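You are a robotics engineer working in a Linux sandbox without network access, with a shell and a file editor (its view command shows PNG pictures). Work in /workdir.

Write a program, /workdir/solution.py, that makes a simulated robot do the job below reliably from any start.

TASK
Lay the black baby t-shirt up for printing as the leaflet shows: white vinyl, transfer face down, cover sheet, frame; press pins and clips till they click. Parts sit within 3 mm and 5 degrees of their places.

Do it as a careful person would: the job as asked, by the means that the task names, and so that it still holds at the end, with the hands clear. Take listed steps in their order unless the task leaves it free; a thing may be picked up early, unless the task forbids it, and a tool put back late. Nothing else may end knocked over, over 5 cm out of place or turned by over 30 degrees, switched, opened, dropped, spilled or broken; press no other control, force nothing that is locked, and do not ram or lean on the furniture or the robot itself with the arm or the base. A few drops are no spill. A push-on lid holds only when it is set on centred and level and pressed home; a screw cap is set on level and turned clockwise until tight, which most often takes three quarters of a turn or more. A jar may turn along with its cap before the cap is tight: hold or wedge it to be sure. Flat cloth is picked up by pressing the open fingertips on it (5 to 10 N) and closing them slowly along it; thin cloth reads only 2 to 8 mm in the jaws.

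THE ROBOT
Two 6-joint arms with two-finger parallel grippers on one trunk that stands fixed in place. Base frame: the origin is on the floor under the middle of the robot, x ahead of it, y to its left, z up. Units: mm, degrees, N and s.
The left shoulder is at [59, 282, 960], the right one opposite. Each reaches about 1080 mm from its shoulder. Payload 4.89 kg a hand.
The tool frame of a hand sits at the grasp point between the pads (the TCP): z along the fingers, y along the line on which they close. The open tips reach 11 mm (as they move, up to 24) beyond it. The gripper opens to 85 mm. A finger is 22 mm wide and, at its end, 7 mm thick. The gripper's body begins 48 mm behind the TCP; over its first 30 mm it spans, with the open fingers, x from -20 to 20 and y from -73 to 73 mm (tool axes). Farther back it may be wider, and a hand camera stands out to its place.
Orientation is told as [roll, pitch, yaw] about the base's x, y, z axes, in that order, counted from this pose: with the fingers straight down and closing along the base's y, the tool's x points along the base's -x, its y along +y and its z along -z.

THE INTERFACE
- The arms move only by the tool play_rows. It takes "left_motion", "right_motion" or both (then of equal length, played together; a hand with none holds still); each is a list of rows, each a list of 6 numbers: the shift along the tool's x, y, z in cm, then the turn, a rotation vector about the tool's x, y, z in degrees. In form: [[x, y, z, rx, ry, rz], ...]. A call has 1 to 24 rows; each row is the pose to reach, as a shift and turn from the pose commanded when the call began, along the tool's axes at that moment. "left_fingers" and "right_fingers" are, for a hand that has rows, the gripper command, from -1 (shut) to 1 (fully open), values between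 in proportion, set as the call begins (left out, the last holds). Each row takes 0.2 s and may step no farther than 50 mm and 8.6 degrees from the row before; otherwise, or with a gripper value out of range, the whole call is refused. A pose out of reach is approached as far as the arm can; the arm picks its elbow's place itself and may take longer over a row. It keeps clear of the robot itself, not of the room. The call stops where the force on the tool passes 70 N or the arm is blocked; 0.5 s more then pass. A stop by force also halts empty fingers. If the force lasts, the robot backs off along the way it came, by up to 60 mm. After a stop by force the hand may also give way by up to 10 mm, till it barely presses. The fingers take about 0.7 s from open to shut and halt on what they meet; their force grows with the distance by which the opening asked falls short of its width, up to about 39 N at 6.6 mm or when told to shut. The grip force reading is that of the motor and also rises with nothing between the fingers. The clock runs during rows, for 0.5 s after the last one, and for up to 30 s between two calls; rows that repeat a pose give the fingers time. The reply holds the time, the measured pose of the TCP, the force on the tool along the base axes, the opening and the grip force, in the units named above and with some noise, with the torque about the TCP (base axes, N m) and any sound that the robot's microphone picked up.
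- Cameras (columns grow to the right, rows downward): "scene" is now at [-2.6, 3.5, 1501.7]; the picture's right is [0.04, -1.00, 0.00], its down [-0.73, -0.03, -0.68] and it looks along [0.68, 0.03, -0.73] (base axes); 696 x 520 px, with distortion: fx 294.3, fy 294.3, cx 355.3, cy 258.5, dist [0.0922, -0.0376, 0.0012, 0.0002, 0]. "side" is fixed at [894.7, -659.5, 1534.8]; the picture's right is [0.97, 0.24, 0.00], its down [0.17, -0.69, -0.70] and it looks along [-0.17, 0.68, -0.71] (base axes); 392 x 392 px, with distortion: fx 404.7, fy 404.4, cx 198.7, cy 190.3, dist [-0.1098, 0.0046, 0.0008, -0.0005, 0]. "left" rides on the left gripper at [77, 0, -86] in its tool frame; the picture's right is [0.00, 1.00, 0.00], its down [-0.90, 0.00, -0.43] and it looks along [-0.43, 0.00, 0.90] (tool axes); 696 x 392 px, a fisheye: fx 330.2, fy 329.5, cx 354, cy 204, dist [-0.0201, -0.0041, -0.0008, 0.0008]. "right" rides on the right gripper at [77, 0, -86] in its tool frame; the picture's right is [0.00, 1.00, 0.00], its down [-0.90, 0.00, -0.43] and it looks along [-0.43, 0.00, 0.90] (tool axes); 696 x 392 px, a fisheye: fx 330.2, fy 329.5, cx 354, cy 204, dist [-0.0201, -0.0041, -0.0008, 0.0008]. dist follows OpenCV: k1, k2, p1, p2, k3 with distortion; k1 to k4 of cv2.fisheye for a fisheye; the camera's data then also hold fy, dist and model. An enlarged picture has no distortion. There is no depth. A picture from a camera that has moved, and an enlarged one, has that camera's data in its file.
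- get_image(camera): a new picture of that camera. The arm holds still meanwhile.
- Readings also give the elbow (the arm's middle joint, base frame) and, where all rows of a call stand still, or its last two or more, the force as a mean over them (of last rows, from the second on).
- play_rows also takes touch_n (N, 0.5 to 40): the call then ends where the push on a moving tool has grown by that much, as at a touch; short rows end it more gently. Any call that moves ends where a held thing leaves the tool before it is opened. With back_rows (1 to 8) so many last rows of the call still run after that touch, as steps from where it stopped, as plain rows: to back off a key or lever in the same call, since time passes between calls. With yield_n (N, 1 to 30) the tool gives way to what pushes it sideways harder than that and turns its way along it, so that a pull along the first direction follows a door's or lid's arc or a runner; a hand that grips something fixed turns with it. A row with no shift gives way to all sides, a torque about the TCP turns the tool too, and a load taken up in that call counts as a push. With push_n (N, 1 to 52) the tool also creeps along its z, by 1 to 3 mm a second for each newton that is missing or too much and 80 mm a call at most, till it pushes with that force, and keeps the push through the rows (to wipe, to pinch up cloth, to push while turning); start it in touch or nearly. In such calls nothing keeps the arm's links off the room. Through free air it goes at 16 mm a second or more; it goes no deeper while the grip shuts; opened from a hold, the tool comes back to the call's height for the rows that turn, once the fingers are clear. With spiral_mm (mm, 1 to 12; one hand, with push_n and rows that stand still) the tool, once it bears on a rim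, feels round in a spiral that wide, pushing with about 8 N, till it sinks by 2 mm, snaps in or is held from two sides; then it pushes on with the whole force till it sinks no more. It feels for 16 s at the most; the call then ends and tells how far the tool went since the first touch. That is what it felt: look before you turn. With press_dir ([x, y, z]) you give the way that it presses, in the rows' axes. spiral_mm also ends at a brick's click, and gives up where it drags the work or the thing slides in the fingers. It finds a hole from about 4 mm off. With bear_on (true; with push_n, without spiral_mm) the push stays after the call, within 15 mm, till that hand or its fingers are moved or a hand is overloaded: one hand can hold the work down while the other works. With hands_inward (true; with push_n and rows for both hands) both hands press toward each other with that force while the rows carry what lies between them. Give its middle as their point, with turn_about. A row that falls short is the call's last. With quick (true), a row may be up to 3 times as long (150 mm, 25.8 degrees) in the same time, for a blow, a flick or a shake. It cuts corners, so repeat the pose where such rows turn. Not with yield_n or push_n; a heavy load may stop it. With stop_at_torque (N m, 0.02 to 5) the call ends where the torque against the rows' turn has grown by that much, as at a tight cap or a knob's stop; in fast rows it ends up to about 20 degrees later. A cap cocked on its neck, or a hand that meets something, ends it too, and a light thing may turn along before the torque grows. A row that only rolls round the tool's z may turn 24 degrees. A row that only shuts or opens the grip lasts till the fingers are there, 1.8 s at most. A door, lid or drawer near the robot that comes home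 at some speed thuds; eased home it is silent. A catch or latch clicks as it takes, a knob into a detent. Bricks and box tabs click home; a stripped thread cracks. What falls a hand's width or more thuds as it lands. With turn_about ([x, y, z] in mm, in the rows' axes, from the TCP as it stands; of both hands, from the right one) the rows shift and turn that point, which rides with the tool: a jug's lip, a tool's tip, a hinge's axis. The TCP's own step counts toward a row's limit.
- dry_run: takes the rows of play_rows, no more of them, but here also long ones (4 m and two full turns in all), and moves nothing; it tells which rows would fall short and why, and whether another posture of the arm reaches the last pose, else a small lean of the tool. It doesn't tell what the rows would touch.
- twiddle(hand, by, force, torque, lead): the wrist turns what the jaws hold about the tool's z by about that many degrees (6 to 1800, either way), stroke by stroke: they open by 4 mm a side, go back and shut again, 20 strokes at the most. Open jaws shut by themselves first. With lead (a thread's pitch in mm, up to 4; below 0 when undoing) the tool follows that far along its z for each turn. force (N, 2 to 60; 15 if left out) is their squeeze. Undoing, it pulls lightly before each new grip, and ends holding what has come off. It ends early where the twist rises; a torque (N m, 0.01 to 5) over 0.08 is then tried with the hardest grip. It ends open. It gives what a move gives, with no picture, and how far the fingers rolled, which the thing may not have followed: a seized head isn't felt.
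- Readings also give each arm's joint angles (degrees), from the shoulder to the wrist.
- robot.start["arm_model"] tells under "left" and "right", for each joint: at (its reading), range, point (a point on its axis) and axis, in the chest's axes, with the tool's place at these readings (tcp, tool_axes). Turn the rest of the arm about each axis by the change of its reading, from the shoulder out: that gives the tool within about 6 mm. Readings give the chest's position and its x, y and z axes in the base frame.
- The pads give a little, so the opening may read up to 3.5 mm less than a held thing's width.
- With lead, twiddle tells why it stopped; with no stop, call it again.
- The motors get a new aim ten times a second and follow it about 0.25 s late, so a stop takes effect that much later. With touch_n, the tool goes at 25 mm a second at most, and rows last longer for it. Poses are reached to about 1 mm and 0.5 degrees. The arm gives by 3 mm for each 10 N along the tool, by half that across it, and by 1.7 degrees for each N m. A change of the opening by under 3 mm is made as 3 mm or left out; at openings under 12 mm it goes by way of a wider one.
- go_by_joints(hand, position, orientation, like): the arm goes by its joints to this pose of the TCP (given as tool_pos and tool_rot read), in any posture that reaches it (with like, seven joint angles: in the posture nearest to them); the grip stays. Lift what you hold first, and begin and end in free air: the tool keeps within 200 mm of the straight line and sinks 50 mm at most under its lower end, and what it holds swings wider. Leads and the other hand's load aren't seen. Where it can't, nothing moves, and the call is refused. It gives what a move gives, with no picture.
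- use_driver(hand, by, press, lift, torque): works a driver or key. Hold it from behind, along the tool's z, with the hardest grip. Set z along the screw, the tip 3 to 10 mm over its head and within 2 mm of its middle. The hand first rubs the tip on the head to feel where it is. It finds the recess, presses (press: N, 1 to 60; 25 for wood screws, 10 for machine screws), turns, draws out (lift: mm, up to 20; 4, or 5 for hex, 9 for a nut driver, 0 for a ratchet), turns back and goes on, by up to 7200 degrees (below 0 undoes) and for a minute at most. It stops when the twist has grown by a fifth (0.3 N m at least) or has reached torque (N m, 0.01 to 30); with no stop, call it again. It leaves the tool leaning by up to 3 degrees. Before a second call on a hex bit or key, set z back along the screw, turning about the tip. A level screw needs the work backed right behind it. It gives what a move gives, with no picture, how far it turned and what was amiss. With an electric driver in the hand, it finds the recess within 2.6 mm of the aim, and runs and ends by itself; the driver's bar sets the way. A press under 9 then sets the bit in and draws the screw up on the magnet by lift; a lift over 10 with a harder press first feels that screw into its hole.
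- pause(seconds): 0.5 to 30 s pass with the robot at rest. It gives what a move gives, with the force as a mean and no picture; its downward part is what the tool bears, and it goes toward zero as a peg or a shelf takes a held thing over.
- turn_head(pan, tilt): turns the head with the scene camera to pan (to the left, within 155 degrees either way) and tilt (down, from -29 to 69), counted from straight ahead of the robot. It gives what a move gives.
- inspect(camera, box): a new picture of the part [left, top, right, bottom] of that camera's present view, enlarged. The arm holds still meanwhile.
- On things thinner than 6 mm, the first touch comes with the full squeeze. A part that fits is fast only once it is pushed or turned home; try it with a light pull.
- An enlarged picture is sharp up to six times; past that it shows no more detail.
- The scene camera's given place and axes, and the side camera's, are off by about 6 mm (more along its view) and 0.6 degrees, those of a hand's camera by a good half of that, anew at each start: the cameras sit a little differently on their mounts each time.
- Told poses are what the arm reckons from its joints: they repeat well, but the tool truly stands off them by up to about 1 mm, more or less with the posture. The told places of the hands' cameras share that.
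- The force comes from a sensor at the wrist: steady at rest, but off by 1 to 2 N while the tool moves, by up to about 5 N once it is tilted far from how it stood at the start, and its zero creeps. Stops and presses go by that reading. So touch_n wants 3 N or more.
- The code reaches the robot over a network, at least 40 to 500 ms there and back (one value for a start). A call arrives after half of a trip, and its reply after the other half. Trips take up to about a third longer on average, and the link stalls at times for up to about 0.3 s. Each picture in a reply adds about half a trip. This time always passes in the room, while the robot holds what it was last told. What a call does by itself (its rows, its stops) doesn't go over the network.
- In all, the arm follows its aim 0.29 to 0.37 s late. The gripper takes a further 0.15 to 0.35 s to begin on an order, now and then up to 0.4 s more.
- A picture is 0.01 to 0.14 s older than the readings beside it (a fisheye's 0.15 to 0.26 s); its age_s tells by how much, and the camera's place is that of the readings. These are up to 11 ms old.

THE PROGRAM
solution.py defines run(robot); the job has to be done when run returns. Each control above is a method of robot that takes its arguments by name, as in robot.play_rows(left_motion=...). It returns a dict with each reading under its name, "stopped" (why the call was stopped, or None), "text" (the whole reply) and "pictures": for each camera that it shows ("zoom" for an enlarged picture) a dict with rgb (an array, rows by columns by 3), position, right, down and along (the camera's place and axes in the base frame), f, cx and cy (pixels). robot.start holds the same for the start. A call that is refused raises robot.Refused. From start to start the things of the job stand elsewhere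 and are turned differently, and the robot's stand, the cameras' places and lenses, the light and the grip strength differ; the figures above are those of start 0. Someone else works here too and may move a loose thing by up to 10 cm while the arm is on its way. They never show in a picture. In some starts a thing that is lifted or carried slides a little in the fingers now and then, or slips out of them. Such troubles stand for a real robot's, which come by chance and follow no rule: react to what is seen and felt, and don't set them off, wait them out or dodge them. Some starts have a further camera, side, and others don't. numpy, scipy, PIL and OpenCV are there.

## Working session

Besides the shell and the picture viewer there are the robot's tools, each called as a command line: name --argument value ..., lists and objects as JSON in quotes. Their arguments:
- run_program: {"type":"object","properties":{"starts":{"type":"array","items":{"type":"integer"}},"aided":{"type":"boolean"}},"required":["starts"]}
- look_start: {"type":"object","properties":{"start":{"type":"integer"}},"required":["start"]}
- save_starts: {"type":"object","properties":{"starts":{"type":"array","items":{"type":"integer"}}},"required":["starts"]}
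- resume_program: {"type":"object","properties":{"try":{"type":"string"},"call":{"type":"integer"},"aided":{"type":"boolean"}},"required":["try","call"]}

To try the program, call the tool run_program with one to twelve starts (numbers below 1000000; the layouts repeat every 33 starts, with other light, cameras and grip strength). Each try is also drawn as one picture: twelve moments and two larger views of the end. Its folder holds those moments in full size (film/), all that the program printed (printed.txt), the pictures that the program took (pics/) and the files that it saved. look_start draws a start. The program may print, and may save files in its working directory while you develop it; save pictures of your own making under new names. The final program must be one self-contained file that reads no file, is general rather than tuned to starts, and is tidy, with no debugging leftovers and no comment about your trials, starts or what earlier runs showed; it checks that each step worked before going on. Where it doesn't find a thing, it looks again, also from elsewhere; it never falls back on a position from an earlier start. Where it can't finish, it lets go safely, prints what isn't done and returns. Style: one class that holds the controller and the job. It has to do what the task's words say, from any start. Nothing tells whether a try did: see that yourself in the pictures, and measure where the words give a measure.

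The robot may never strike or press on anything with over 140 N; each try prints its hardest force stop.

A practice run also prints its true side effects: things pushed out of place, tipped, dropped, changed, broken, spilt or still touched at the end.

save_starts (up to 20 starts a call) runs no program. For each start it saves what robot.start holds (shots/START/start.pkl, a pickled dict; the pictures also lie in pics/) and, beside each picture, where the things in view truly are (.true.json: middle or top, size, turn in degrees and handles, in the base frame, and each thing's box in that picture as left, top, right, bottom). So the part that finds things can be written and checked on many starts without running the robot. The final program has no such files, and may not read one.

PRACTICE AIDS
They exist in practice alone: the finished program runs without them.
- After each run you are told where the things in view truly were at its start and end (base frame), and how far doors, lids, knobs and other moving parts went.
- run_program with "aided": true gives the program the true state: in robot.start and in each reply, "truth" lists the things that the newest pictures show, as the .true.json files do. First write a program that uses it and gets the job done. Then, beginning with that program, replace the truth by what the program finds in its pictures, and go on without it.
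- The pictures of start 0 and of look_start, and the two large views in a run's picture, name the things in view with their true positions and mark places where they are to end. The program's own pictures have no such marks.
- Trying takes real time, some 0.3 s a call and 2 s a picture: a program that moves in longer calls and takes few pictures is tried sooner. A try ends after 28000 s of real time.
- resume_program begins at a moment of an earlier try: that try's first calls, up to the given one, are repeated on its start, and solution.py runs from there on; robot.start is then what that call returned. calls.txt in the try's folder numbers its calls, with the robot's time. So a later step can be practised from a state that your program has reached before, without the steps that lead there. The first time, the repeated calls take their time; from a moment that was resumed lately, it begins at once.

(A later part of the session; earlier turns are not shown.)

```bash
cd /workdir && cat src/20_body.py src/30_move.py
```

```text
    # ------------------------------------------------------------------ the robot's body and the room

    def arm(self, hand, poses):
        """For tool poses: spare stretch, wrist roll, wrist bend and balls (x, y, z, r) along the links."""
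        side = self.SIDE[hand]
        base = np.array([60.0, 420.0 * side, 960.0])
        along = poses[:, :3, 2]
        wrist = poses[:, :3, 3] - self.WRIST_TO_TCP * along
        to_wrist = wrist - base
        spread = np.maximum(np.hypot(to_wrist[:, 0], to_wrist[:, 1]), self.WRIST_ASIDE)
        pan = np.arctan2(to_wrist[:, 1], to_wrist[:, 0]) + side * np.arcsin(self.WRIST_ASIDE / spread)
        out = np.stack([np.cos(pan), np.sin(pan), 0 * pan], 1)
        across = np.cross([0, 0, 1.0], out)
        ahead = np.cross(along, across)
        bend = np.linalg.norm(ahead, axis=1)
        ahead /= np.maximum(bend, 1e-9)[:, None]
        knuckle = wrist - self.WRIST_AHEAD * ahead
        far, high = np.sum((knuckle - base) * out, 1), knuckle[:, 2] - base[2]
        stretch = np.hypot(far, high)
        cosine = (self.UPPER_ARM ** 2 + stretch ** 2 - self.FOREARM ** 2) / (2 * self.UPPER_ARM * stretch)
        rise = np.arctan2(high, far) + np.arccos(np.clip(cosine, -1, 1))
        upper = self.UPPER_ARM * (np.cos(rise)[:, None] * out + np.sin(rise)[:, None] * [0, 0, 1])
        inward = -side * across
        links = [(base + 138 * inward + 0.5 * upper, base + 138 * inward + upper, 3, 58),
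                 (base + 138 * inward + upper, base - 10 * inward + upper, 3, 62),
                 (base + 7 * inward + upper, knuckle - 127 * inward, 11, 42),
                 (knuckle - 147 * inward, knuckle, 5, 43),
                 (knuckle, wrist + 10 * ahead, 4, 42),
                 (wrist - 20 * along, wrist + 90 * along, 5, 41)]
        balls = np.stack([np.c_[a + (b - a) * share, np.full(len(a), radius)]
                          for a, b, count, radius in links for share in np.linspace(0, 1, count)], 1)
        roll = np.degrees(np.arctan2(-np.sum(poses[:, :3, 1] * ahead, 1), -np.sum(poses[:, :3, 0] * ahead, 1)))
        return self.STRETCH_LIMIT - stretch, roll, bend, balls

    def reach(self, hand, poses):
        """Spare stretch at each pose; below 0 where the arm can't take it."""
        spare, roll, bend, _ = self.arm(hand, np.asarray(poses))
        return np.where((np.abs(roll) > self.ROLL_LIMIT) | (bend < 0.4) | (spare > 560), -100.0, spare)

    @classmethod
    @functools.cache
    def gripper(cls, opening):
        """Balls (x, y, z, r) that fill the gripper, in the tool frame."""
        half, tip = opening / 2, cls.tip_reach(opening)
        crank = np.array([57 + 5 * opening / 85, -65 - 24 * opening / 85])
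        balls = []
        for s in (-1, 1):
            balls += [(x, s * (half + y), tip - 1, 1) for x in (-10, 0, 10) for y in (1, 6.5)]
            balls += [(x, s * (half + 3.8), tip - z, 3.8) for x in (-7.4, 0, 7.4) for z in range(4, 38, 5)]
            balls += [(x, s * (half + 8), tip - z, 4.5) for x in (-4, 4) for z in range(11, 40, 7)]
            balls += [(x, s * (half + y), tip - z, 8) for x in (-7, 7) for y, z in ((8, 44), (17, 48))]
            for share in np.linspace(0, 1, 5):
                y, z = np.array([half + 25.5, tip - 51]) * (1 - share) + crank * share
                balls += [(x, s * y, z, 8.5) for x in (-8, 8)]
                y, z = np.array([half + 7.5, tip - 54]) * (1 - share) + np.array([13, -72]) * share
                balls += [(x, s * y, z, 7.5) for x in (-12.5, 0, 12.5)]
            balls += [(0, s * 20, -72, 23), (0, s * 45, -78, 12)]
        balls += [(0, 0, z, 39) for z in (-98, -116, -134)]
        balls += [(81, 0, -94, 22), (58, 0, -108, 9)]
        balls += [(-40, y, z, 15) for y in (-6, 6) for z in (-80, -98)]
        return np.array(balls, float)

    @staticmethod
    def solids(pose, boxes, rounding=0.0):
        """Rows of (turn 9, middle 3, half size 3, rounding in plan) for boxes given in a pose's frame."""
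        boxes = np.asarray(boxes, float).reshape(-1, 3, 2)
        middles = boxes.mean(2) @ pose[:3, :3].T + pose[:3, 3]
        turns = np.tile(pose[:3, :3].ravel(), (len(boxes), 1))
        return np.c_[turns, middles, np.ptp(boxes, axis=2) / 2, np.full(len(boxes), rounding)]

    @classmethod
    def rod(cls, pose, x, y, radius, bottom, top):
        return cls.solids(pose, [(x - radius, x + radius, y - radius, y + radius, bottom, top)], radius)

    @staticmethod
    def gaps(balls, solids):
        """Distance from each ball (any leading shape) to the nearest solid."""
        flat = balls.reshape(-1, 4)
        nearest = np.full(len(flat), 200.0)
        low, high = flat[:, :3].min(0) - 100, flat[:, :3].max(0) + 100
        for row in solids:
            turn, middle, half, rounding = row[:9].reshape(3, 3), row[9:12], row[12:15], row[15]
            extent = np.abs(turn) @ half
            if np.any(middle + extent < low) or np.any(middle - extent > high):
                continue
            q = np.abs((flat[:, :3] - middle) @ turn) - half
            qx, qy = q[:, 0] + rounding, q[:, 1] + rounding
            plan = np.hypot(np.maximum(qx, 0), np.maximum(qy, 0)) + np.minimum(np.maximum(qx, qy), 0) - rounding
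            gap = np.hypot(np.maximum(plan, 0), np.maximum(q[:, 2], 0)) + np.minimum(np.maximum(plan, q[:, 2]), 0)
            nearest = np.minimum(nearest, gap - flat[:, 3])
        return nearest.reshape(balls.shape[:-1])

    @staticmethod
    def carried(poses, balls):
        """Balls given in the tool frame, at each of the poses."""
        points = np.einsum("nij,kj->nki", poses[:, :3, :3], balls[:, :3]) + poses[:, None, :3, 3]
        return np.dstack([points, np.tile(balls[:, 3], (len(poses), 1))])

    def set_table(self, table):
        """Places the furniture round the work table."""
        self.table = table
        leaf = self.LEAFLET
        foot = table @ self.pose((leaf["foot"], 0, 0), (0, leaf["lean"], 0))
        self.furniture = np.vstack([self.solids(table, self.CUPBOARD + self.NEIGHBOURS),
                                    self.solids(foot, [(0, 150, *leaf["y"], 0, leaf["length"])])])

    @staticmethod
    def kind(name):
        return name.split()[0]

    def shape(self, name, pose):
        """The solids of one thing. A pin's or clip's frame has z along it, from its lower end."""
        kind = self.kind(name)
        if kind == "pin":
            return np.vstack([self.rod(pose, 0, 0, 4, 0, self.PIN_LENGTH),
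                              self.rod(pose, 0, 0, 6.5, self.PIN_STUB, self.PIN_STUB + 5)])
        if kind == "clip":
            return self.rod(pose, 0, 0, self.CLIP_RADIUS, 0, self.CLIP_HEIGHT)
        if kind == "block":
            return self.solids(pose, [self.BLOCK])
        if kind == "platen":
            return np.vstack([self.solids(pose, [(*self.PLATEN, -self.PLATEN_HEIGHT, 0)])]
                             + [self.rod(pose, x, y, 4.5, 0, self.POST_TOP) for x, y in self.POSTS])
        part = self.FLAT[kind]
        rows = [self.solids(pose, [(*plate, 0, part["thick"]) for plate in part["plates"]]
                            + [self.CLOTH] * (kind == "shirt"))]
        for x, y, turn, width, gauge, top in part["tabs"]:
            rows.append(self.solids(pose @ self.level(x, y, 0, turn),
                                    [(-width / 2, width / 2, -gauge / 2, gauge / 2, 0, top)]))
        return np.vstack(rows)

    def clutter(self, *without):
        """The solids of everything on the table but the named things."""
        rows = [self.shape(name, pose) for name, pose in self.things.items() if name not in without]
        return np.vstack(rows + [np.zeros((0, 16))])

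    def filling(self, name, step=7.0):
        """Small balls over the faces of a thing, in its own frame."""
        balls = []
        for row in self.shape(name, np.eye(4)):
            half, rounding = row[12:15], row[15]
            inner = half - [rounding, rounding, min(rounding, half[2])]
            grid = np.meshgrid(*[np.linspace(-h, h, int(np.ceil(2 * h / step)) + 1) for h in inner])
            points = np.stack(grid, -1).reshape(-1, 3) @ row[:9].reshape(3, 3).T + row[9:12]
            balls.append(np.c_[points, np.full(len(points), rounding)])
        return np.vstack(balls)

    def room(self, hand, poses, opening, clutter=None, load=None):
        """Least gap at each pose between arm, gripper or load and the room; below 0 if out of reach."""
        poses = np.asarray(poses)
        result = np.where(self.reach(hand, poses) < 0, -100.0, 100.0)
        able = result > 0
        if self.furniture is None or not able.any():
            return result
        hand_balls = self.gripper(opening)
        balls = self.carried(poses[able], hand_balls if load is None else np.vstack([hand_balls, load]))
        links = self.arm(hand, poses[able])[3]
        top = self.table[2, 3]
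        bulky = np.flatnonzero(hand_balls[:, 3] > 5)
        least = [self.gaps(balls, self.furniture).min(1) - 2,
                 self.gaps(links, self.furniture).min(1) - 6,
                 (links[..., 2] - links[..., 3]).min(1) - top - 70,
                 (balls[:, bulky, 2] - balls[:, bulky, 3]).min(1) - top - 4]
        if clutter is not None:
            least.append(self.gaps(balls, clutter).min(1))
        result[able] = np.min(least, axis=0)
        return result

    # ------------------------------------------------------------------ moving

    def tool(self, hand):
        """The measured pose of a hand."""
        result = np.eye(4)
        result[:3, :3] = Rotation.from_euler("xyz", self.state[hand + "_tool_rot"], degrees=True).as_matrix()
        result[:3, 3] = self.state[hand + "_tool_pos"]
        return result @ self.DOWN

    def opening(self, hand):
        return max(self.state[hand + "_width"], 0.0)

    def force(self, hand):
        return np.array(self.state[hand + "_wrist_force"])

    def note(self, reply):
        self.state.update(reply)
        self.heard += " " + reply["text"]
        return reply

    def rows(self, hand, poses, opening=None, **options):
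        """One call through these poses; returns why it stopped, if it did."""
        back = np.linalg.inv(self.tool(hand))
        rows = [(self.twist(back @ pose) * [0.1, 0.1, 0.1, 1, 1, 1]).tolist() for pose in poses]
        options[hand + "_motion"] = rows
        if opening is not None:
            options[hand + "_fingers"] = float(np.clip(opening / 42.5 - 1, -1, 1))
        return self.note(self.robot.play_rows(**options))["stopped"]

    def set_fingers(self, hand, opening):
        self.rows(hand, [self.tool(hand)], opening)
        return self.opening(hand)

    def follow(self, hand, path, opening=None):
        """Runs along a finely stepped path, easing in and out; returns why it stopped, if it did."""
        pieces = np.array_split(np.asarray(path), int(np.ceil(len(path) / 36)))
        for piece in pieces:
            count = len(piece)
            picks = sorted({0, count - 1, max(count - 2, 0), *range(0, count, 2)})
            stopped = self.rows(hand, [piece[i] for i in picks] + [piece[-1]] * 2, opening)
            opening = None
            if stopped:
                return stopped
        return None

    def line(self, hand, goal, opening=None, step=12.0):
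        return self.follow(hand, self.blend(self.tool(hand), goal, step=step), opening)

    def settle(self, hand, goal, within=0.5):
        """Comes to a nearby pose and corrects what the joints' friction leaves over."""
        for _ in range(4):
            error = self.twist(np.linalg.inv(self.tool(hand)) @ goal)
            aside = np.linalg.norm((goal[:3, 3] - self.tool(hand)[:3, 3]) * [1, 1, 0.5])
            if aside < within and np.linalg.norm(error[3:]) < 0.7 * within:
                return None
            stopped = self.line(hand, goal, step=6.0)
            if stopped:
                return stopped
            within *= 1.2
        return None

    def feel(self, hand, goal, force=4.0, step=1.5):
        """Creeps toward a pose till something is touched; returns why it stopped, if it did."""
        path = self.blend(self.tool(hand), goal, step=step)
        for piece in np.array_split(path, int(np.ceil(len(path) / 22))):
            stopped = self.rows(hand, list(piece) + [piece[-1]], touch_n=force)
            if stopped:
                return stopped
        return None

    def load(self):
        """Balls that fill the held thing, in the tool frame."""
        if self.held is None:
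            return None
        balls = self.filling(self.held["name"], 25.0)
        return np.c_[self.apply(self.held["pose"], balls[:, :3]), balls[:, 3]]

    def route(self, hand, start, goal, opening, load=None, without=()):
        """A free path between two poses that are clear of the table's things, or None."""
        clutter = self.clutter(*without)
        ends = self.room(hand, [start, goal], opening, clutter, load)
        if ends[1] < 0:
            return None
        need = min(6.0, ends[1] - 1.5, ends[0] - 1.5)

        def placed(position, turned):
            result = turned.copy()
            result[:3, 3] = position
            return result

        here, there = start[:3, 3], goal[:3, 3]
        high = max(here[2], there[2])
        middle = (here + there) / 2
        centre = middle if self.table is None else self.apply(self.table, (-130, 40 * self.SIDE[hand], 0))
        hubs = [(*middle[:2], high), (*centre[:2], high), (*centre[:2], high + 70),
                (*((centre + middle) / 2)[:2], high + 30), (600, 200 * self.SIDE[hand], 1040)]
        plans = [[], [placed(there, start)], [placed(here, goal)]]
        plans += [[placed(hub, start), placed(hub, goal)] for hub in hubs]
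        for hub in hubs[1:]:
            upright = [self.tool_pose(hub, self.yaw_of(pose @ self.DOWN)) for pose in (start, goal)]
            plans += [[placed(hub, upright[0]), placed(hub, upright[1])]] if load is None else []
        for stops, long_way in itertools.product(plans, (False, True)):
            poses = [start, *stops, goal]
            turns = [abs((self.yaw_of(b @ self.DOWN) - self.yaw_of(a @ self.DOWN) + 180) % 360 - 180)
                     for a, b in zip(poses, poses[1:])]
            path = np.concatenate([self.blend(a, b, long_way and i == np.argmax(turns))
                                   for i, (a, b) in enumerate(zip(poses, poses[1:]))])
            spare, roll, _, _ = self.arm(hand, path)
            if np.abs(np.diff(np.r_[self.arm(hand, start[None])[1], roll])).max() > 90 or spare.min() < -3:
                continue
            gap = self.room(hand, path, opening, clutter, load)
            astray = np.cumprod(gap <= -100).astype(bool) & (ends[0] <= -100)
            if np.all((gap >= max(need, -20)) | astray):
                return path
        return None

    def travel(self, hand, goal, opening=None):
        """Takes a hand through free air to a pose, with the other out of its way."""
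        other = self.HANDS[1 - self.HANDS.index(hand)]
        if goal[0, 3] > 480:
            self.park(other)
        mine = self.held if self.held and self.held["hand"] == hand else None
        wide = max(self.opening(hand), opening or 0.0)
        for _ in range(3):
            path = self.route(hand, self.tool(hand), goal, wide, self.load() if mine else None,
                              (mine["name"],) if mine else ())
            if path is None:
                raise RuntimeError(f"no free way for the {hand} hand")
            stopped = self.follow(hand, path, opening)
            if stopped and mine:
                return stopped
            if np.linalg.norm(self.tool(hand)[:3, 3] - goal[:3, 3]) < 4:
                return None
        raise RuntimeError(f"the {hand} hand does not get to its place")

    def park(self, hand):
        rest = self.tool_pose((420, 400 * self.SIDE[hand], 1040), 0)
        if np.linalg.norm(self.tool(hand)[:3, 3] - rest[:3, 3]) > 20:
            self.travel(hand, rest)
```

```bash
cd /workdir && cat src/40_see.py src/50_find.py
```

```text
    # ------------------------------------------------------------------ pictures

    def picture(self, hand, points=None):
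        """An enlarged picture from a hand's camera that takes in these points, or its whole view."""
        box = [0, 0, 696, 392]
        if points is not None:
            lens = self.lenses[hand]
            rays = self.apply(np.linalg.inv(self.tool(hand) @ self.LENS @ self.lens_error[hand]), points)
            aside = np.maximum(np.hypot(rays[:, 0], rays[:, 1]), 1e-6)
            pixels = rays[:, :2] * (lens["f"] * np.arctan2(aside, rays[:, 2]) / aside)[:, None]
            pixels += [lens["cx"], lens["cy"]]
            middle = np.clip((pixels.min(0) + pixels.max(0)) / 2, [60, 20], [636, 372])
            half = max(np.abs(pixels - middle).max(), 58)
            wide = min(half, 348)
            middle[0] = np.clip(middle[0], wide, 696 - wide)
            high = min(half, middle[1], 392 - middle[1])
            box = [int(v) for v in (*(middle - [wide, high]), *(middle + [wide, high]))]
        view = self.enlarged(hand, box)
        told = view["told"]
        told[:3, 3] = self.tool(hand)[:3, 3] + told[:3, :3] @ self.LENS[:3, :3].T @ self.LENS[:3, 3]
        view["fingers"] = self.finger_mask(view, self.tool(hand), self.opening(hand))
        return view

    def enlarged(self, camera, box):
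        shot = self.robot.inspect(camera=camera, box=box)["pictures"]["zoom"]
        told = self.pose(shot["position"])
        told[:3, :3] = Rotation.from_matrix(np.array([shot["right"], shot["down"], shot["along"]]).T).as_matrix()
        return dict(hand=camera, told=told, f=shot["f"], centre=np.array([shot["cx"], shot["cy"]]),
                    tones=self.tones(shot["rgb"]), fingers=np.zeros(shot["rgb"].shape[:2], np.uint8))

    @staticmethod
    def tones(rgb):
        logs = np.log(cv2.GaussianBlur(np.asarray(rgb, np.float32), (0, 0), 0.8) + 4)
        return np.dstack([logs[..., 0] - logs[..., 1], logs[..., 2] - logs[..., 1], logs.mean(2)])

    def camera(self, view):
        return view["told"] @ self.lens_error[view["hand"]]

    def project(self, view, points, camera=None):
        """Pixels and depths of points."""
        camera = self.camera(view) if camera is None else camera
        rays = (points - camera[:3, 3]) @ camera[:3, :3]
        depth = np.maximum(rays[..., 2], 1.0)
        return rays[..., :2] / depth[..., None] * view["f"] + view["centre"], depth

    def sample(self, view, points):
        """Tones at a 2-D array of points, and which of them the picture shows."""
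        pixels = self.project(view, points)[0].astype(np.float32)
        size = np.array(view["tones"].shape[1::-1])
        inside = np.all((pixels > 2) & (pixels < size - 3), axis=-1)
        pixels = np.clip(pixels, -9, 2000)
        tones = cv2.remap(view["tones"], pixels[..., 0], pixels[..., 1], cv2.INTER_LINEAR)
        hidden = cv2.remap(view["fingers"], pixels[..., 0], pixels[..., 1], cv2.INTER_NEAREST)
        return tones, inside & (hidden == 0)

    def finger_mask(self, view, tool, opening):
        """Where the hand's own gripper covers the picture."""
        mask = np.zeros(view["tones"].shape[:2], np.uint8)
        balls = self.gripper(opening)
        balls = balls[(balls[:, 0] < 50) & (balls[:, 2] > -100)]
        camera = self.camera(view)
        ring = np.linspace(0, 2 * np.pi, 12, endpoint=False)
        for centre, radius in zip(self.apply(tool, balls[:, :3]), balls[:, 3] + 1.8):
            ray = (centre - camera[:3, 3]) / np.linalg.norm(centre - camera[:3, 3])
            first = np.cross(ray, camera[:3, 0])
            first /= np.linalg.norm(first)
            rim = centre + radius * (np.outer(np.cos(ring), first) + np.outer(np.sin(ring), np.cross(ray, first)))
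            cv2.fillConvexPoly(mask, np.clip(self.project(view, rim)[0], -9000, 9000).astype(np.int32), 1)
        return mask

    @staticmethod
    def screened(eye, points, solids):
        """Which points lie behind one of the solids, seen from the eye."""
        solids = np.reshape(solids, (-1, 16))
        turns, half = solids[:, :9].reshape(-1, 3, 3), solids[:, None, 12:15]
        start = (eye - solids[:, None, 9:12]) @ turns
        way = (points - eye) @ turns + 1e-9
        near, far = (-half - start) / way, (half - start) / way
        enter, leave = np.minimum(near, far).max(2), np.maximum(near, far).min(2)
        return np.any((enter < leave - 0.002) & (enter < 0.99) & (leave > 0), axis=0)

    @staticmethod
    def shadowed(eye, grid, solids):
        """The same for a level grid of points."""
        mask = np.zeros(grid.shape[:2], np.uint8)
        origin, step = grid[0, 0], grid[0, 1, 0] - grid[0, 0, 0]
        for row in solids:
            corners = (list(itertools.product((-1, 1), repeat=3)) * row[12:15]) @ row[:9].reshape(3, 3).T + row[9:12]
            if corners[:, 2].max() > origin[2] - 2 and corners[:, 2].min() < eye[2]:
                drop = eye[2] - np.clip(corners[:, 2:], origin[2], eye[2] - 10)
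                cast = eye[:2] + (corners[:, :2] - eye[:2]) * (eye[2] - origin[2]) / drop
                cv2.fillConvexPoly(mask, cv2.convexHull(np.round((cast - origin[:2]) / step).astype(np.int32)), 1)
        return mask > 0

    def plan_view(self, views, middle, half, step, screens=()):
        """The pictures redrawn from above on a level plane: points, tones and what is seen."""
        xs, ys = (np.arange(-int(h / step), int(h / step) + 1) * step for h in np.broadcast_to(half, 2))
        grid = np.dstack([*np.meshgrid(xs, ys), np.zeros((len(ys), len(xs)))]) + middle
        tones = np.zeros(grid.shape, np.float32)
        best = np.zeros(grid.shape[:2])
        for view in views:
            colours, seen = self.sample(view, grid)
            eye = self.camera(view)[:3, 3]
            seen &= ~self.shadowed(eye, grid, screens)
            worth = seen * view["f"] / np.linalg.norm(grid - eye, axis=2) ** 3
            better = worth > best
            tones[better] = (colours - self.wood_tone(view))[better]
            best = np.maximum(best, worth)
        return grid, tones, best > 0

    def wood_tone(self, view):
        """The table's tone in a picture, which stands for its light and colour cast."""
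        if "wood" not in view:
            tones = view["tones"][::6, ::6].reshape(-1, 3)
            known = self.wood.get(view["hand"])
            view["wood"] = (self.commonest(tones, self.WOOD, (0.2, 0.12, 0.08, 0.05)) if known is None
                            else self.commonest(tones, known, (0.1, 0.05, 0.05)))
        return view["wood"]

    @staticmethod
    def commonest(tones, tone, widths):
        """The commonest tone whose hue lies near a given one."""
        for width in widths:
            near = np.linalg.norm(tones[:, :2] - tone[:2], axis=1) < width
            if near.mean() > 0.03:
                tone = np.r_[np.median(tones[near, :2], axis=0), np.percentile(tones[near, 2], 60)]
        return np.array(tone)

    def coloured(self, tones, *names):
        """Where the nearest of the known colours is one of those named."""
        known = np.array(list(self.COLOURS.values()), np.float32)
        distance = np.sum(((tones[..., None, :] - known) * np.float32([1, 1, 0.35])) ** 2, axis=-1)
        return np.isin(distance.argmin(-1), [list(self.COLOURS).index(name) for name in names])

    def match(self, grid, evidence, patches, yaws):
        """The level pose at which patches (weight, box), drawn in turn, agree best with the evidence."""
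        step = grid[0, 1, 0] - grid[0, 0, 0]
        corners = [np.array([(x0, y0), (x1, y0), (x1, y1), (x0, y1)], float) for _, (x0, x1, y0, y1) in patches]
        pad = int(np.linalg.norm(np.vstack(corners), axis=1).max() / step) + 2
        padded = np.pad(evidence.astype(np.float32), pad)
        best = (-np.inf, None)
        for yaw in yaws:
            stencil = np.zeros((2 * pad + 1, 2 * pad + 1), np.float32)
            turn = self.level(0, 0, 0, yaw)[:2, :2]
            for (weight, _), points in zip(patches, corners):
                cv2.fillConvexPoly(stencil, np.round((points @ turn.T / step + pad) * 16).astype(np.int32),
                                   weight, shift=4)
            _, score, _, (column, row) = cv2.minMaxLoc(cv2.matchTemplate(padded, stencil, cv2.TM_CCORR))
            score /= np.abs(stencil).sum()
            if score > best[0]:
                best = (score, self.level(*grid[row, column], yaw))
        return best

    @staticmethod
    @functools.cache
    def rim(plates, holes, step):
        """Points (x, y, outward x, outward y) on the outline of joined plates and their holes."""
        points = []
        for x0, x1, y0, y1 in plates:
            xs = np.linspace(x0 + 1.2, x1 - 1.2, int((x1 - x0) / step) + 1)
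            ys = np.linspace(y0 + 1.2, y1 - 1.2, int((y1 - y0) / step) + 1)
            points += [(x, y, 0, out) for x in xs for y, out in ((y0, -1), (y1, 1))]
            points += [(x, y, out, 0) for y in ys for x, out in ((x0, -1), (x1, 1))]
        points = [(x, y, nx, ny) for x, y, nx, ny in points
                  if not any(x0 < x + nx < x1 and y0 < y + ny < y1 for x0, x1, y0, y1 in plates)]
        ring = np.linspace(0, 2 * np.pi, 20, endpoint=False)
        points += [(x + r * np.cos(a), y + r * np.sin(a), -np.cos(a), -np.sin(a)) for x, y, r in holes for a in ring]
        return np.array(points, float)

    @classmethod
    def plate_edges(cls, eye, plates, holes, bottom, top, step=2.5):
        """Rows (point, outward, along) on the outline that plates show to an eye."""
        x, y, nx, ny = cls.rim(tuple(plates), tuple(holes), step).T
        facing = (eye[0] - x) * nx + (eye[1] - y) * ny > 0
        return np.c_[x, y, np.where(facing, bottom, top), nx, ny, 0 * x, -ny, nx, 0 * x]

    @classmethod
    def tab_edges(cls, eye, tab):
        """The same for the upright of a tab."""
        x, y, turn, width, gauge, top = tab
        frame = cls.level(x, y, 0, turn)
        own_eye = cls.apply(np.linalg.inv(frame), eye)
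        back = -np.sign(own_eye[1]) * gauge / 2
        rows = [(at, back, top, 0, 0, 1, 1, 0, 0) for at in np.arange(1 - width / 2, width / 2, 2)]
        rows += [(s * width / 2, back if s * own_eye[0] > width / 2 else -back, z, s, 0, 0, 0, 0, 1)
                 for s in (-1, 1) for z in np.arange(7, top, 2)]
        rows = np.array(rows).reshape(-1, 3, 3) @ frame[:3, :3].T
        return rows.reshape(-1, 9) + np.r_[frame[:3, 3], np.zeros(6)]

    @staticmethod
    def turned_edges(eye, profile):
        """The same for a round part with a profile of (height, radius)."""
        up = np.array([0, 0, 1.0])
        sight = eye - up * profile[-1][0] / 2
        sight /= np.linalg.norm(sight)
        side = np.cross(up, sight) / np.hypot(*sight[:2])
        rows = []
        for (z0, r0), (z1, r1) in zip(profile, profile[1:]):
            count = int((z1 - z0) * np.hypot(*sight[:2]))
            for share, s in itertools.product((np.arange(count) + 0.5) / max(count, 1), (-1, 1)):
                along = s * (r1 - r0) * side + (z1 - z0) * up
                rows.append(np.r_[s * (r0 + share * (r1 - r0)) * side + (z0 + share * (z1 - z0)) * up,
                                  s * side, along / np.linalg.norm(along)])
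        for (z, radius), end in ((profile[0], -1), (profile[-1], 1)):
            for angle in np.linspace(0.3, np.pi - 0.3, int(2.5 * radius)):
                radial = np.cos(angle) * side - np.sign(end * sight[2]) * np.sin(angle) * np.cross(side, up)
                along = np.cross(up, radial)
                outward = np.cross(sight, along)
                outward *= np.sign(outward @ (radial + end * up)) / np.linalg.norm(outward)
                rows.append(np.r_[radius * radial + z * up, outward, along])
        return np.array(rows)

    def outline(self, name, eye):
        """The edges by which a thing's pose is measured, seen from an eye in the thing's frame."""
        kind = self.kind(name)
        if kind in self.ROUND:
            return self.turned_edges(eye, self.ROUND[kind])
        if kind == "platen":
            return np.vstack([self.plate_edges(eye, [self.PLATEN], [], -12.0, 0.0, 4.0),
                              self.plate_edges(eye, [], [(x, y, 4.0) for x, y in self.PIN_HOLES], 0.0, 0.0)])
        if kind == "block":
            return np.vstack([self.plate_edges(eye, [self.BLOCK[:4]], [], *self.BLOCK[4:]),
                              self.plate_edges(eye, [], self.BLOCK_HOLES, self.BLOCK[5], self.BLOCK[5])])
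        part = self.FLAT[kind]
        return np.vstack([self.plate_edges(eye, part["plates"], part["holes"], 0.0, part["thick"])]
                         + [self.tab_edges(eye, tab) for tab in part["tabs"]])

    def trace(self, view, name, pose, window, screens):
        """Seeks each edge point along its normal: own points, pixels found, their normals and strengths."""
        eye = self.camera(view)[:3, 3]
        edges = self.outline(name, self.apply(np.linalg.inv(pose), eye))
        own = edges[:, :3]
        points = self.apply(pose, own)
        outward, along = edges[:, 3:6] @ pose[:3, :3].T, edges[:, 6:] @ pose[:3, :3].T
        pixel = np.median(np.linalg.norm(points - eye, axis=1)) / view["f"]
        step = max(0.6 * pixel, window / 30)
        offsets = np.arange(-int(window / step) - 3, int(window / step) + 4) * step
        strip = points[:, None] + offsets[None, :, None] * outward[:, None]
        samples = [self.sample(view, strip + side * along[:, None]) for side in (-0.5, 0, 0.5)]
        tones = np.mean([tones for tones, _ in samples], axis=0)
        tones *= [1, 1, 0 if self.kind(name) in self.ROUND else 0.5]
        seen = samples[1][1].all(1) & ~self.screened(eye, points, screens)
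        if self.kind(name) in self.FLAT:
            seen &= ~self.screened(eye, points, self.shape(name, pose)[len(self.FLAT[name]["plates"]):])
        slope = np.linalg.norm(tones[:, 3:] + tones[:, 2:-1] - tones[:, 1:-2] - tones[:, :-3], axis=2) / 2
        places = offsets[1:-2] + step / 2
        peak = (slope[:, 1:-1] >= slope[:, :-2]) & (slope[:, 1:-1] >= slope[:, 2:])
        worth = peak * np.sqrt(slope[:, 1:-1]) * np.exp(-0.7 * (places[1:-1] / window) ** 2)
        index, each = worth.argmax(1) + 1, np.arange(len(own))
        before, strength, after = slope[each, index - 1], slope[each, index], slope[each, index + 1]
        fine = np.clip(0.5 * (after - before) / np.maximum(2 * strength - before - after, 1e-6), -0.5, 0.5)
        found = points + (places[index] + fine * step)[:, None] * outward
        pixels = self.project(view, found)[0]
        tangent = self.project(view, found + along)[0] - pixels
        normals = tangent[:, ::-1] * [1, -1] / np.maximum(np.linalg.norm(tangent, axis=1), 1e-9)[:, None]
        strength = np.clip((strength - 0.02) / 0.04, 0, 1) * peak.any(1)
        return own[seen], pixels[seen], normals[seen], strength[seen]

    def fit(self, views, name, pose, doubt, windows=(5, 3, 1.5, 1), screens=(), calibrate=False):
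        """Fits a thing's edges to pictures, from a pose with this doubt about each of its six freedoms.

        Returns the pose and the share of the edges in view that lie where it puts them. With
        calibrate, the error of the camera's mount is fitted too.
        """
        hand = views[0]["hand"]
        doubt = np.r_[doubt, [4, 4, 5, 0.4, 0.4, 0.4] if calibrate else []]
        first, change = pose, np.zeros(len(doubt))
        if calibrate:
            change[6:] = self.twist(self.lens_error[hand])
        share = 0.0
        for window in windows:
            traces = [self.trace(view, name, pose, window, screens) for view in views]
            strength = np.concatenate([trace[3] for trace in traces])
            if strength.sum() < 12:
                return pose, 0.0

            def misfit(values):
                placed, errors = first @ self.pose(values[:3], values[3:6]), []
                for view, (own, pixels, normals, _) in zip(views, traces):
                    camera = view["told"] @ self.pose(values[6:9], values[9:]) if calibrate else None
                    at, depth = self.project(view, self.apply(placed, own), camera)
                    errors.append(np.sum((at - pixels) * normals, axis=1) * depth / view["f"])
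                return np.concatenate(errors)

            errors = misfit(change)
            slopes = np.stack([(misfit(change + 0.01 * unit) - errors) / 0.01 for unit in np.eye(len(doubt))], 1)
            move = np.zeros(len(doubt))
            for scale in np.geomspace(window / 2, max(window / 8, 0.2), 8):
                weight = strength / (1 + ((errors + slopes @ move) / scale) ** 2) ** 2
                normal = slopes.T @ (slopes * weight[:, None]) + np.diag(doubt ** -2.0)
                move = np.linalg.solve(normal, -slopes.T @ (weight * errors) - change / doubt ** 2)
            change += move
            pose = first @ self.pose(change[:3], change[3:6])
            if calibrate:
                self.lens_error[hand] = self.pose(change[6:9], change[9:])
            pixel = max(np.linalg.norm(self.camera(v)[:3, 3] - pose[:3, 3]) / v["f"] for v in views)
            share = float(np.mean((np.abs(misfit(change)) < max(0.5, 0.8 * pixel)) & (strength > 0.3)))
        return pose, share

    # ------------------------------------------------------------------ finding the workplace

    def viewpoints(self, hand, points, distances, asides=((-14, 0), (2, 0)), leans=(-25, -10, 5, 20), rolls=(0,)):
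        """Free tool poses whose camera faces the points, and the share of the points that each sees."""
        target = points.mean(0)
        heading = np.degrees(np.arctan2(target[1] - 420 * self.SIDE[hand], target[0] - 60))
        poses = []
        for yaw, lean, roll, distance, (down, right) in itertools.product(
                range(-90, 91, 30), leans, rolls, distances, asides):
            pose = self.tool_pose((0, 0, 0), heading + yaw, lean, roll)
            camera = pose @ self.LENS
            ray = camera[:3, :3] @ np.r_[np.tan(np.radians([right, down])), 1]
            poses.append(self.shifted(pose, target - distance * ray / np.linalg.norm(ray) - camera[:3, 3]))
        poses = np.array(poses)
        poses = poses[poses[:, 2, 3] > self.table[2, 3] + 115]
        poses = poses[self.room(hand, poses, 85.0) > 12]
        balls = self.gripper(85.0)
        balls = balls[(balls[:, 0] < 50) & (balls[:, 3] > 3)]
        centres = self.apply(np.linalg.inv(self.LENS), balls[:, :3])
        screens = np.vstack([self.furniture, self.shape("platen", self.things["platen"])[:1]])
        shares = []
        for camera in poses @ self.LENS:
            rays = self.apply(np.linalg.inv(camera), points)
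            rays /= np.linalg.norm(rays, axis=1, keepdims=True)
            covered = np.sum(centres ** 2, 1) - (rays @ centres.T) ** 2 < (balls[:, 3] + 3) ** 2
            inside = (rays[:, 2] > 0.66) & (rays[:, 1] > -0.62)
            shares.append(np.mean(inside & ~covered.any(1) & ~self.screened(camera[:3, 3], points, screens)))
        return poses, np.array(shares)

    def look(self, points, hands=HANDS, distance=260.0, unlike=()):
        """A picture of the points from as straight above as a hand gets, and not from near earlier ones."""
        options = []
        for hand in hands:
            poses, shares = self.viewpoints(hand, points, (distance, distance * 1.25))
            for pose, share in zip(poses, shares):
                eye = (pose @ self.LENS)[:3, 3]
                sight = eye - points.mean(0)
                slant = np.degrees(np.arctan2(np.hypot(*sight[:2]), sight[2]))
                way = self.twist(np.linalg.inv(self.tool(hand)) @ pose)
                cost = 150 * (1 - share) + slant + 0.1 * np.linalg.norm(sight)
                cost += 0.02 * np.linalg.norm(way[:3]) + 0.04 * np.linalg.norm(way[3:])
                cost += sum(max(0.0, 130 - np.linalg.norm(eye - view["told"][:3, 3])) for view in unlike)
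                options.append((cost, hand, pose))
        for _, hand, pose in sorted(options, key=lambda option: option[0])[:12]:
            if self.route(hand, self.tool(hand), pose, 85.0) is not None:
                self.travel(hand, pose, 85.0)
                return self.picture(hand, points)
        raise RuntimeError("found no place to look from")

    def patch(self, pose, box, count=5):
        """A grid of points over a box (x0, x1, y0, y1) in a pose's frame."""
        xs, ys = np.meshgrid(np.linspace(*box[:2], count), np.linspace(*box[2:], count))
        return self.apply(pose, np.c_[xs.ravel(), ys.ravel(), np.zeros(count ** 2)])

    @staticmethod
    def grown(box, by):
        return (box[0] - by, box[1] + by, box[2] - by, box[3] + by)

    def spot_platen(self, view):
        """The rough pose of the platen in a wide picture, or None."""
        view["wood"] = np.zeros(3)
        grid, tones, seen = self.plan_view([view], (800, 0, self.TABLE_HEIGHT + self.PLATEN_HEIGHT), (330, 420), 3.0)
        tones -= self.commonest(tones[seen], self.WOOD, (0.25, 0.15, 0.1, 0.06))
        evidence = seen * (1.0 * self.coloured(tones, "platen", "shirt") - self.coloured(tones, "table", "shade"))
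        score, platen = self.match(grid, evidence, [(-1, self.grown(self.PLATEN, 28)), (1, self.PLATEN)],
                                   range(-135, -44, 3))
        if score < 0.6:
            return None
        return self.fit([view], "platen", platen, [8, 8, 0.1, 0.1, 0.1, 4], (10, 7, 5))[0]

    def set_platen(self, platen):
        """Notes the platen's pose and, from it, that of the table to which it is fixed."""
        self.things["platen"] = platen
        table = platen @ self.level(*self.TABLE_FROM_PLATEN)
        table[2, 3] = platen[2, 3] - self.PLATEN_HEIGHT
        self.set_table(table)

    def find_workplace(self):
        """Looks over the room with the head, the hands held aside, then measures the platen with each hand."""
        for hand in self.HANDS:
            self.line(hand, self.raised(self.tool(hand), max(0.0, 1050 - self.tool(hand)[2, 3])), 85.0)
            self.park(hand)
        for pan, tilt in ((0, 45), (-12, 52), (12, 38), (0, 58)):
            self.note(self.robot.turn_head(pan=pan, tilt=tilt))
            platen = self.spot_platen(self.enlarged("scene", [168, 80, 528, 440]))
            if platen is not None:
                self.set_platen(platen)
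                if all(self.calibrate(hand) for hand in ("right", "left")):
                    return
                for hand in self.HANDS:
                    self.park(hand)
        raise RuntimeError("the platen was not found")

    def calibration_poses(self, hand, count=7):
        """Views of the platen that between them tell the most about the camera's mount."""
        corners = self.patch(self.things["platen"], self.grown(self.PLATEN, 6), 3)
        poses, shares = self.viewpoints(hand, corners, (215, 300), ((-14, 0), (-8, 18), (-8, -18)),
                                        (-28, -8, 12, 28), (-18, 0, 18))
        poses = poses[shares >= min(0.99, np.sort(shares)[-3 * count])]
        slopes = []
        for camera in poses @ self.LENS:
            rays = self.apply(np.linalg.inv(camera), corners)
            rows = []
            for ray, corner in zip(rays, corners - corners.mean(0)):
                for aside in np.linalg.svd(ray[None])[2][1:]:
                    outer = camera[:3, :3] @ aside
                    rows.append(np.r_[outer, np.cross(corner, outer)[2] / 57.3, aside, np.cross(ray, aside) / 57.3])
            slopes.append(np.array(rows).T @ np.array(rows))
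        known = np.diag(np.array([20, 20, 20, 5, 4, 4, 5, 0.4, 0.4, 0.4]) ** -2.0)
        chosen = []
        for _ in range(count):
            gains = np.linalg.slogdet(known + np.array(slopes))[1]
            gains[chosen] = -np.inf
            chosen.append(int(gains.argmax()))
            known = known + slopes[chosen[-1]]
        return sorted(poses[chosen], key=lambda pose: self.yaw_of(pose @ self.DOWN))

    def calibrate(self, hand):
        """Measures the platen as this arm reckons it, together with the error of its camera's mount."""
        rough = self.things["platen"]
        views = []
        for pose in self.calibration_poses(hand):
            if self.route(hand, self.tool(hand), pose, 85.0) is not None:
                self.travel(hand, pose, 85.0)
                views.append(self.picture(hand, self.patch(rough, self.grown(self.PLATEN, 25))))
        self.wood[hand] = np.median([self.wood_tone(view) for view in views], axis=0)
        rough = self.level(*rough[:3, 3], self.yaw_of(rough))
        grid, tones, seen = self.plan_view(views, rough[:3, 3], 190, 2.0)
        evidence = seen * (2.0 * self.coloured(tones, "platen", "shirt") - 1)
        rough = self.match(grid, evidence, [(-1, self.grown(self.PLATEN, 15)), (1, self.PLATEN)],
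                           self.yaw_of(rough) + np.arange(-4, 5, 2))[1]
        platen, share = self.fit(views, "platen", rough, [15, 15, 4, 0.05, 0.05, 4], (10, 7, 4, 3, 2, 1.2, 1.2),
                                 calibrate=True)
        self.share = share
        if share < 0.6 or len(views) < 4:
            return False
        self.platen[hand] = self.level(*platen[:3, 3], self.yaw_of(platen))
        self.set_platen(self.platen[hand])
        return True

    def survey(self, unlike=()):
        """Pictures of the whole table top."""
        regions = [("left", (-300, -20, 20, 349)), ("left", (-20, 260, 60, 349)), ("left", (-300, -120, -150, 150)),
                   ("right", (-60, 166, -150, 150)), ("right", (-60, 166, -349, -60)), ("right", (-300, -20, -349, -20))]
        return [self.look(self.patch(self.table, box), (hand,), 310.0, unlike) for hand, box in regions]
```

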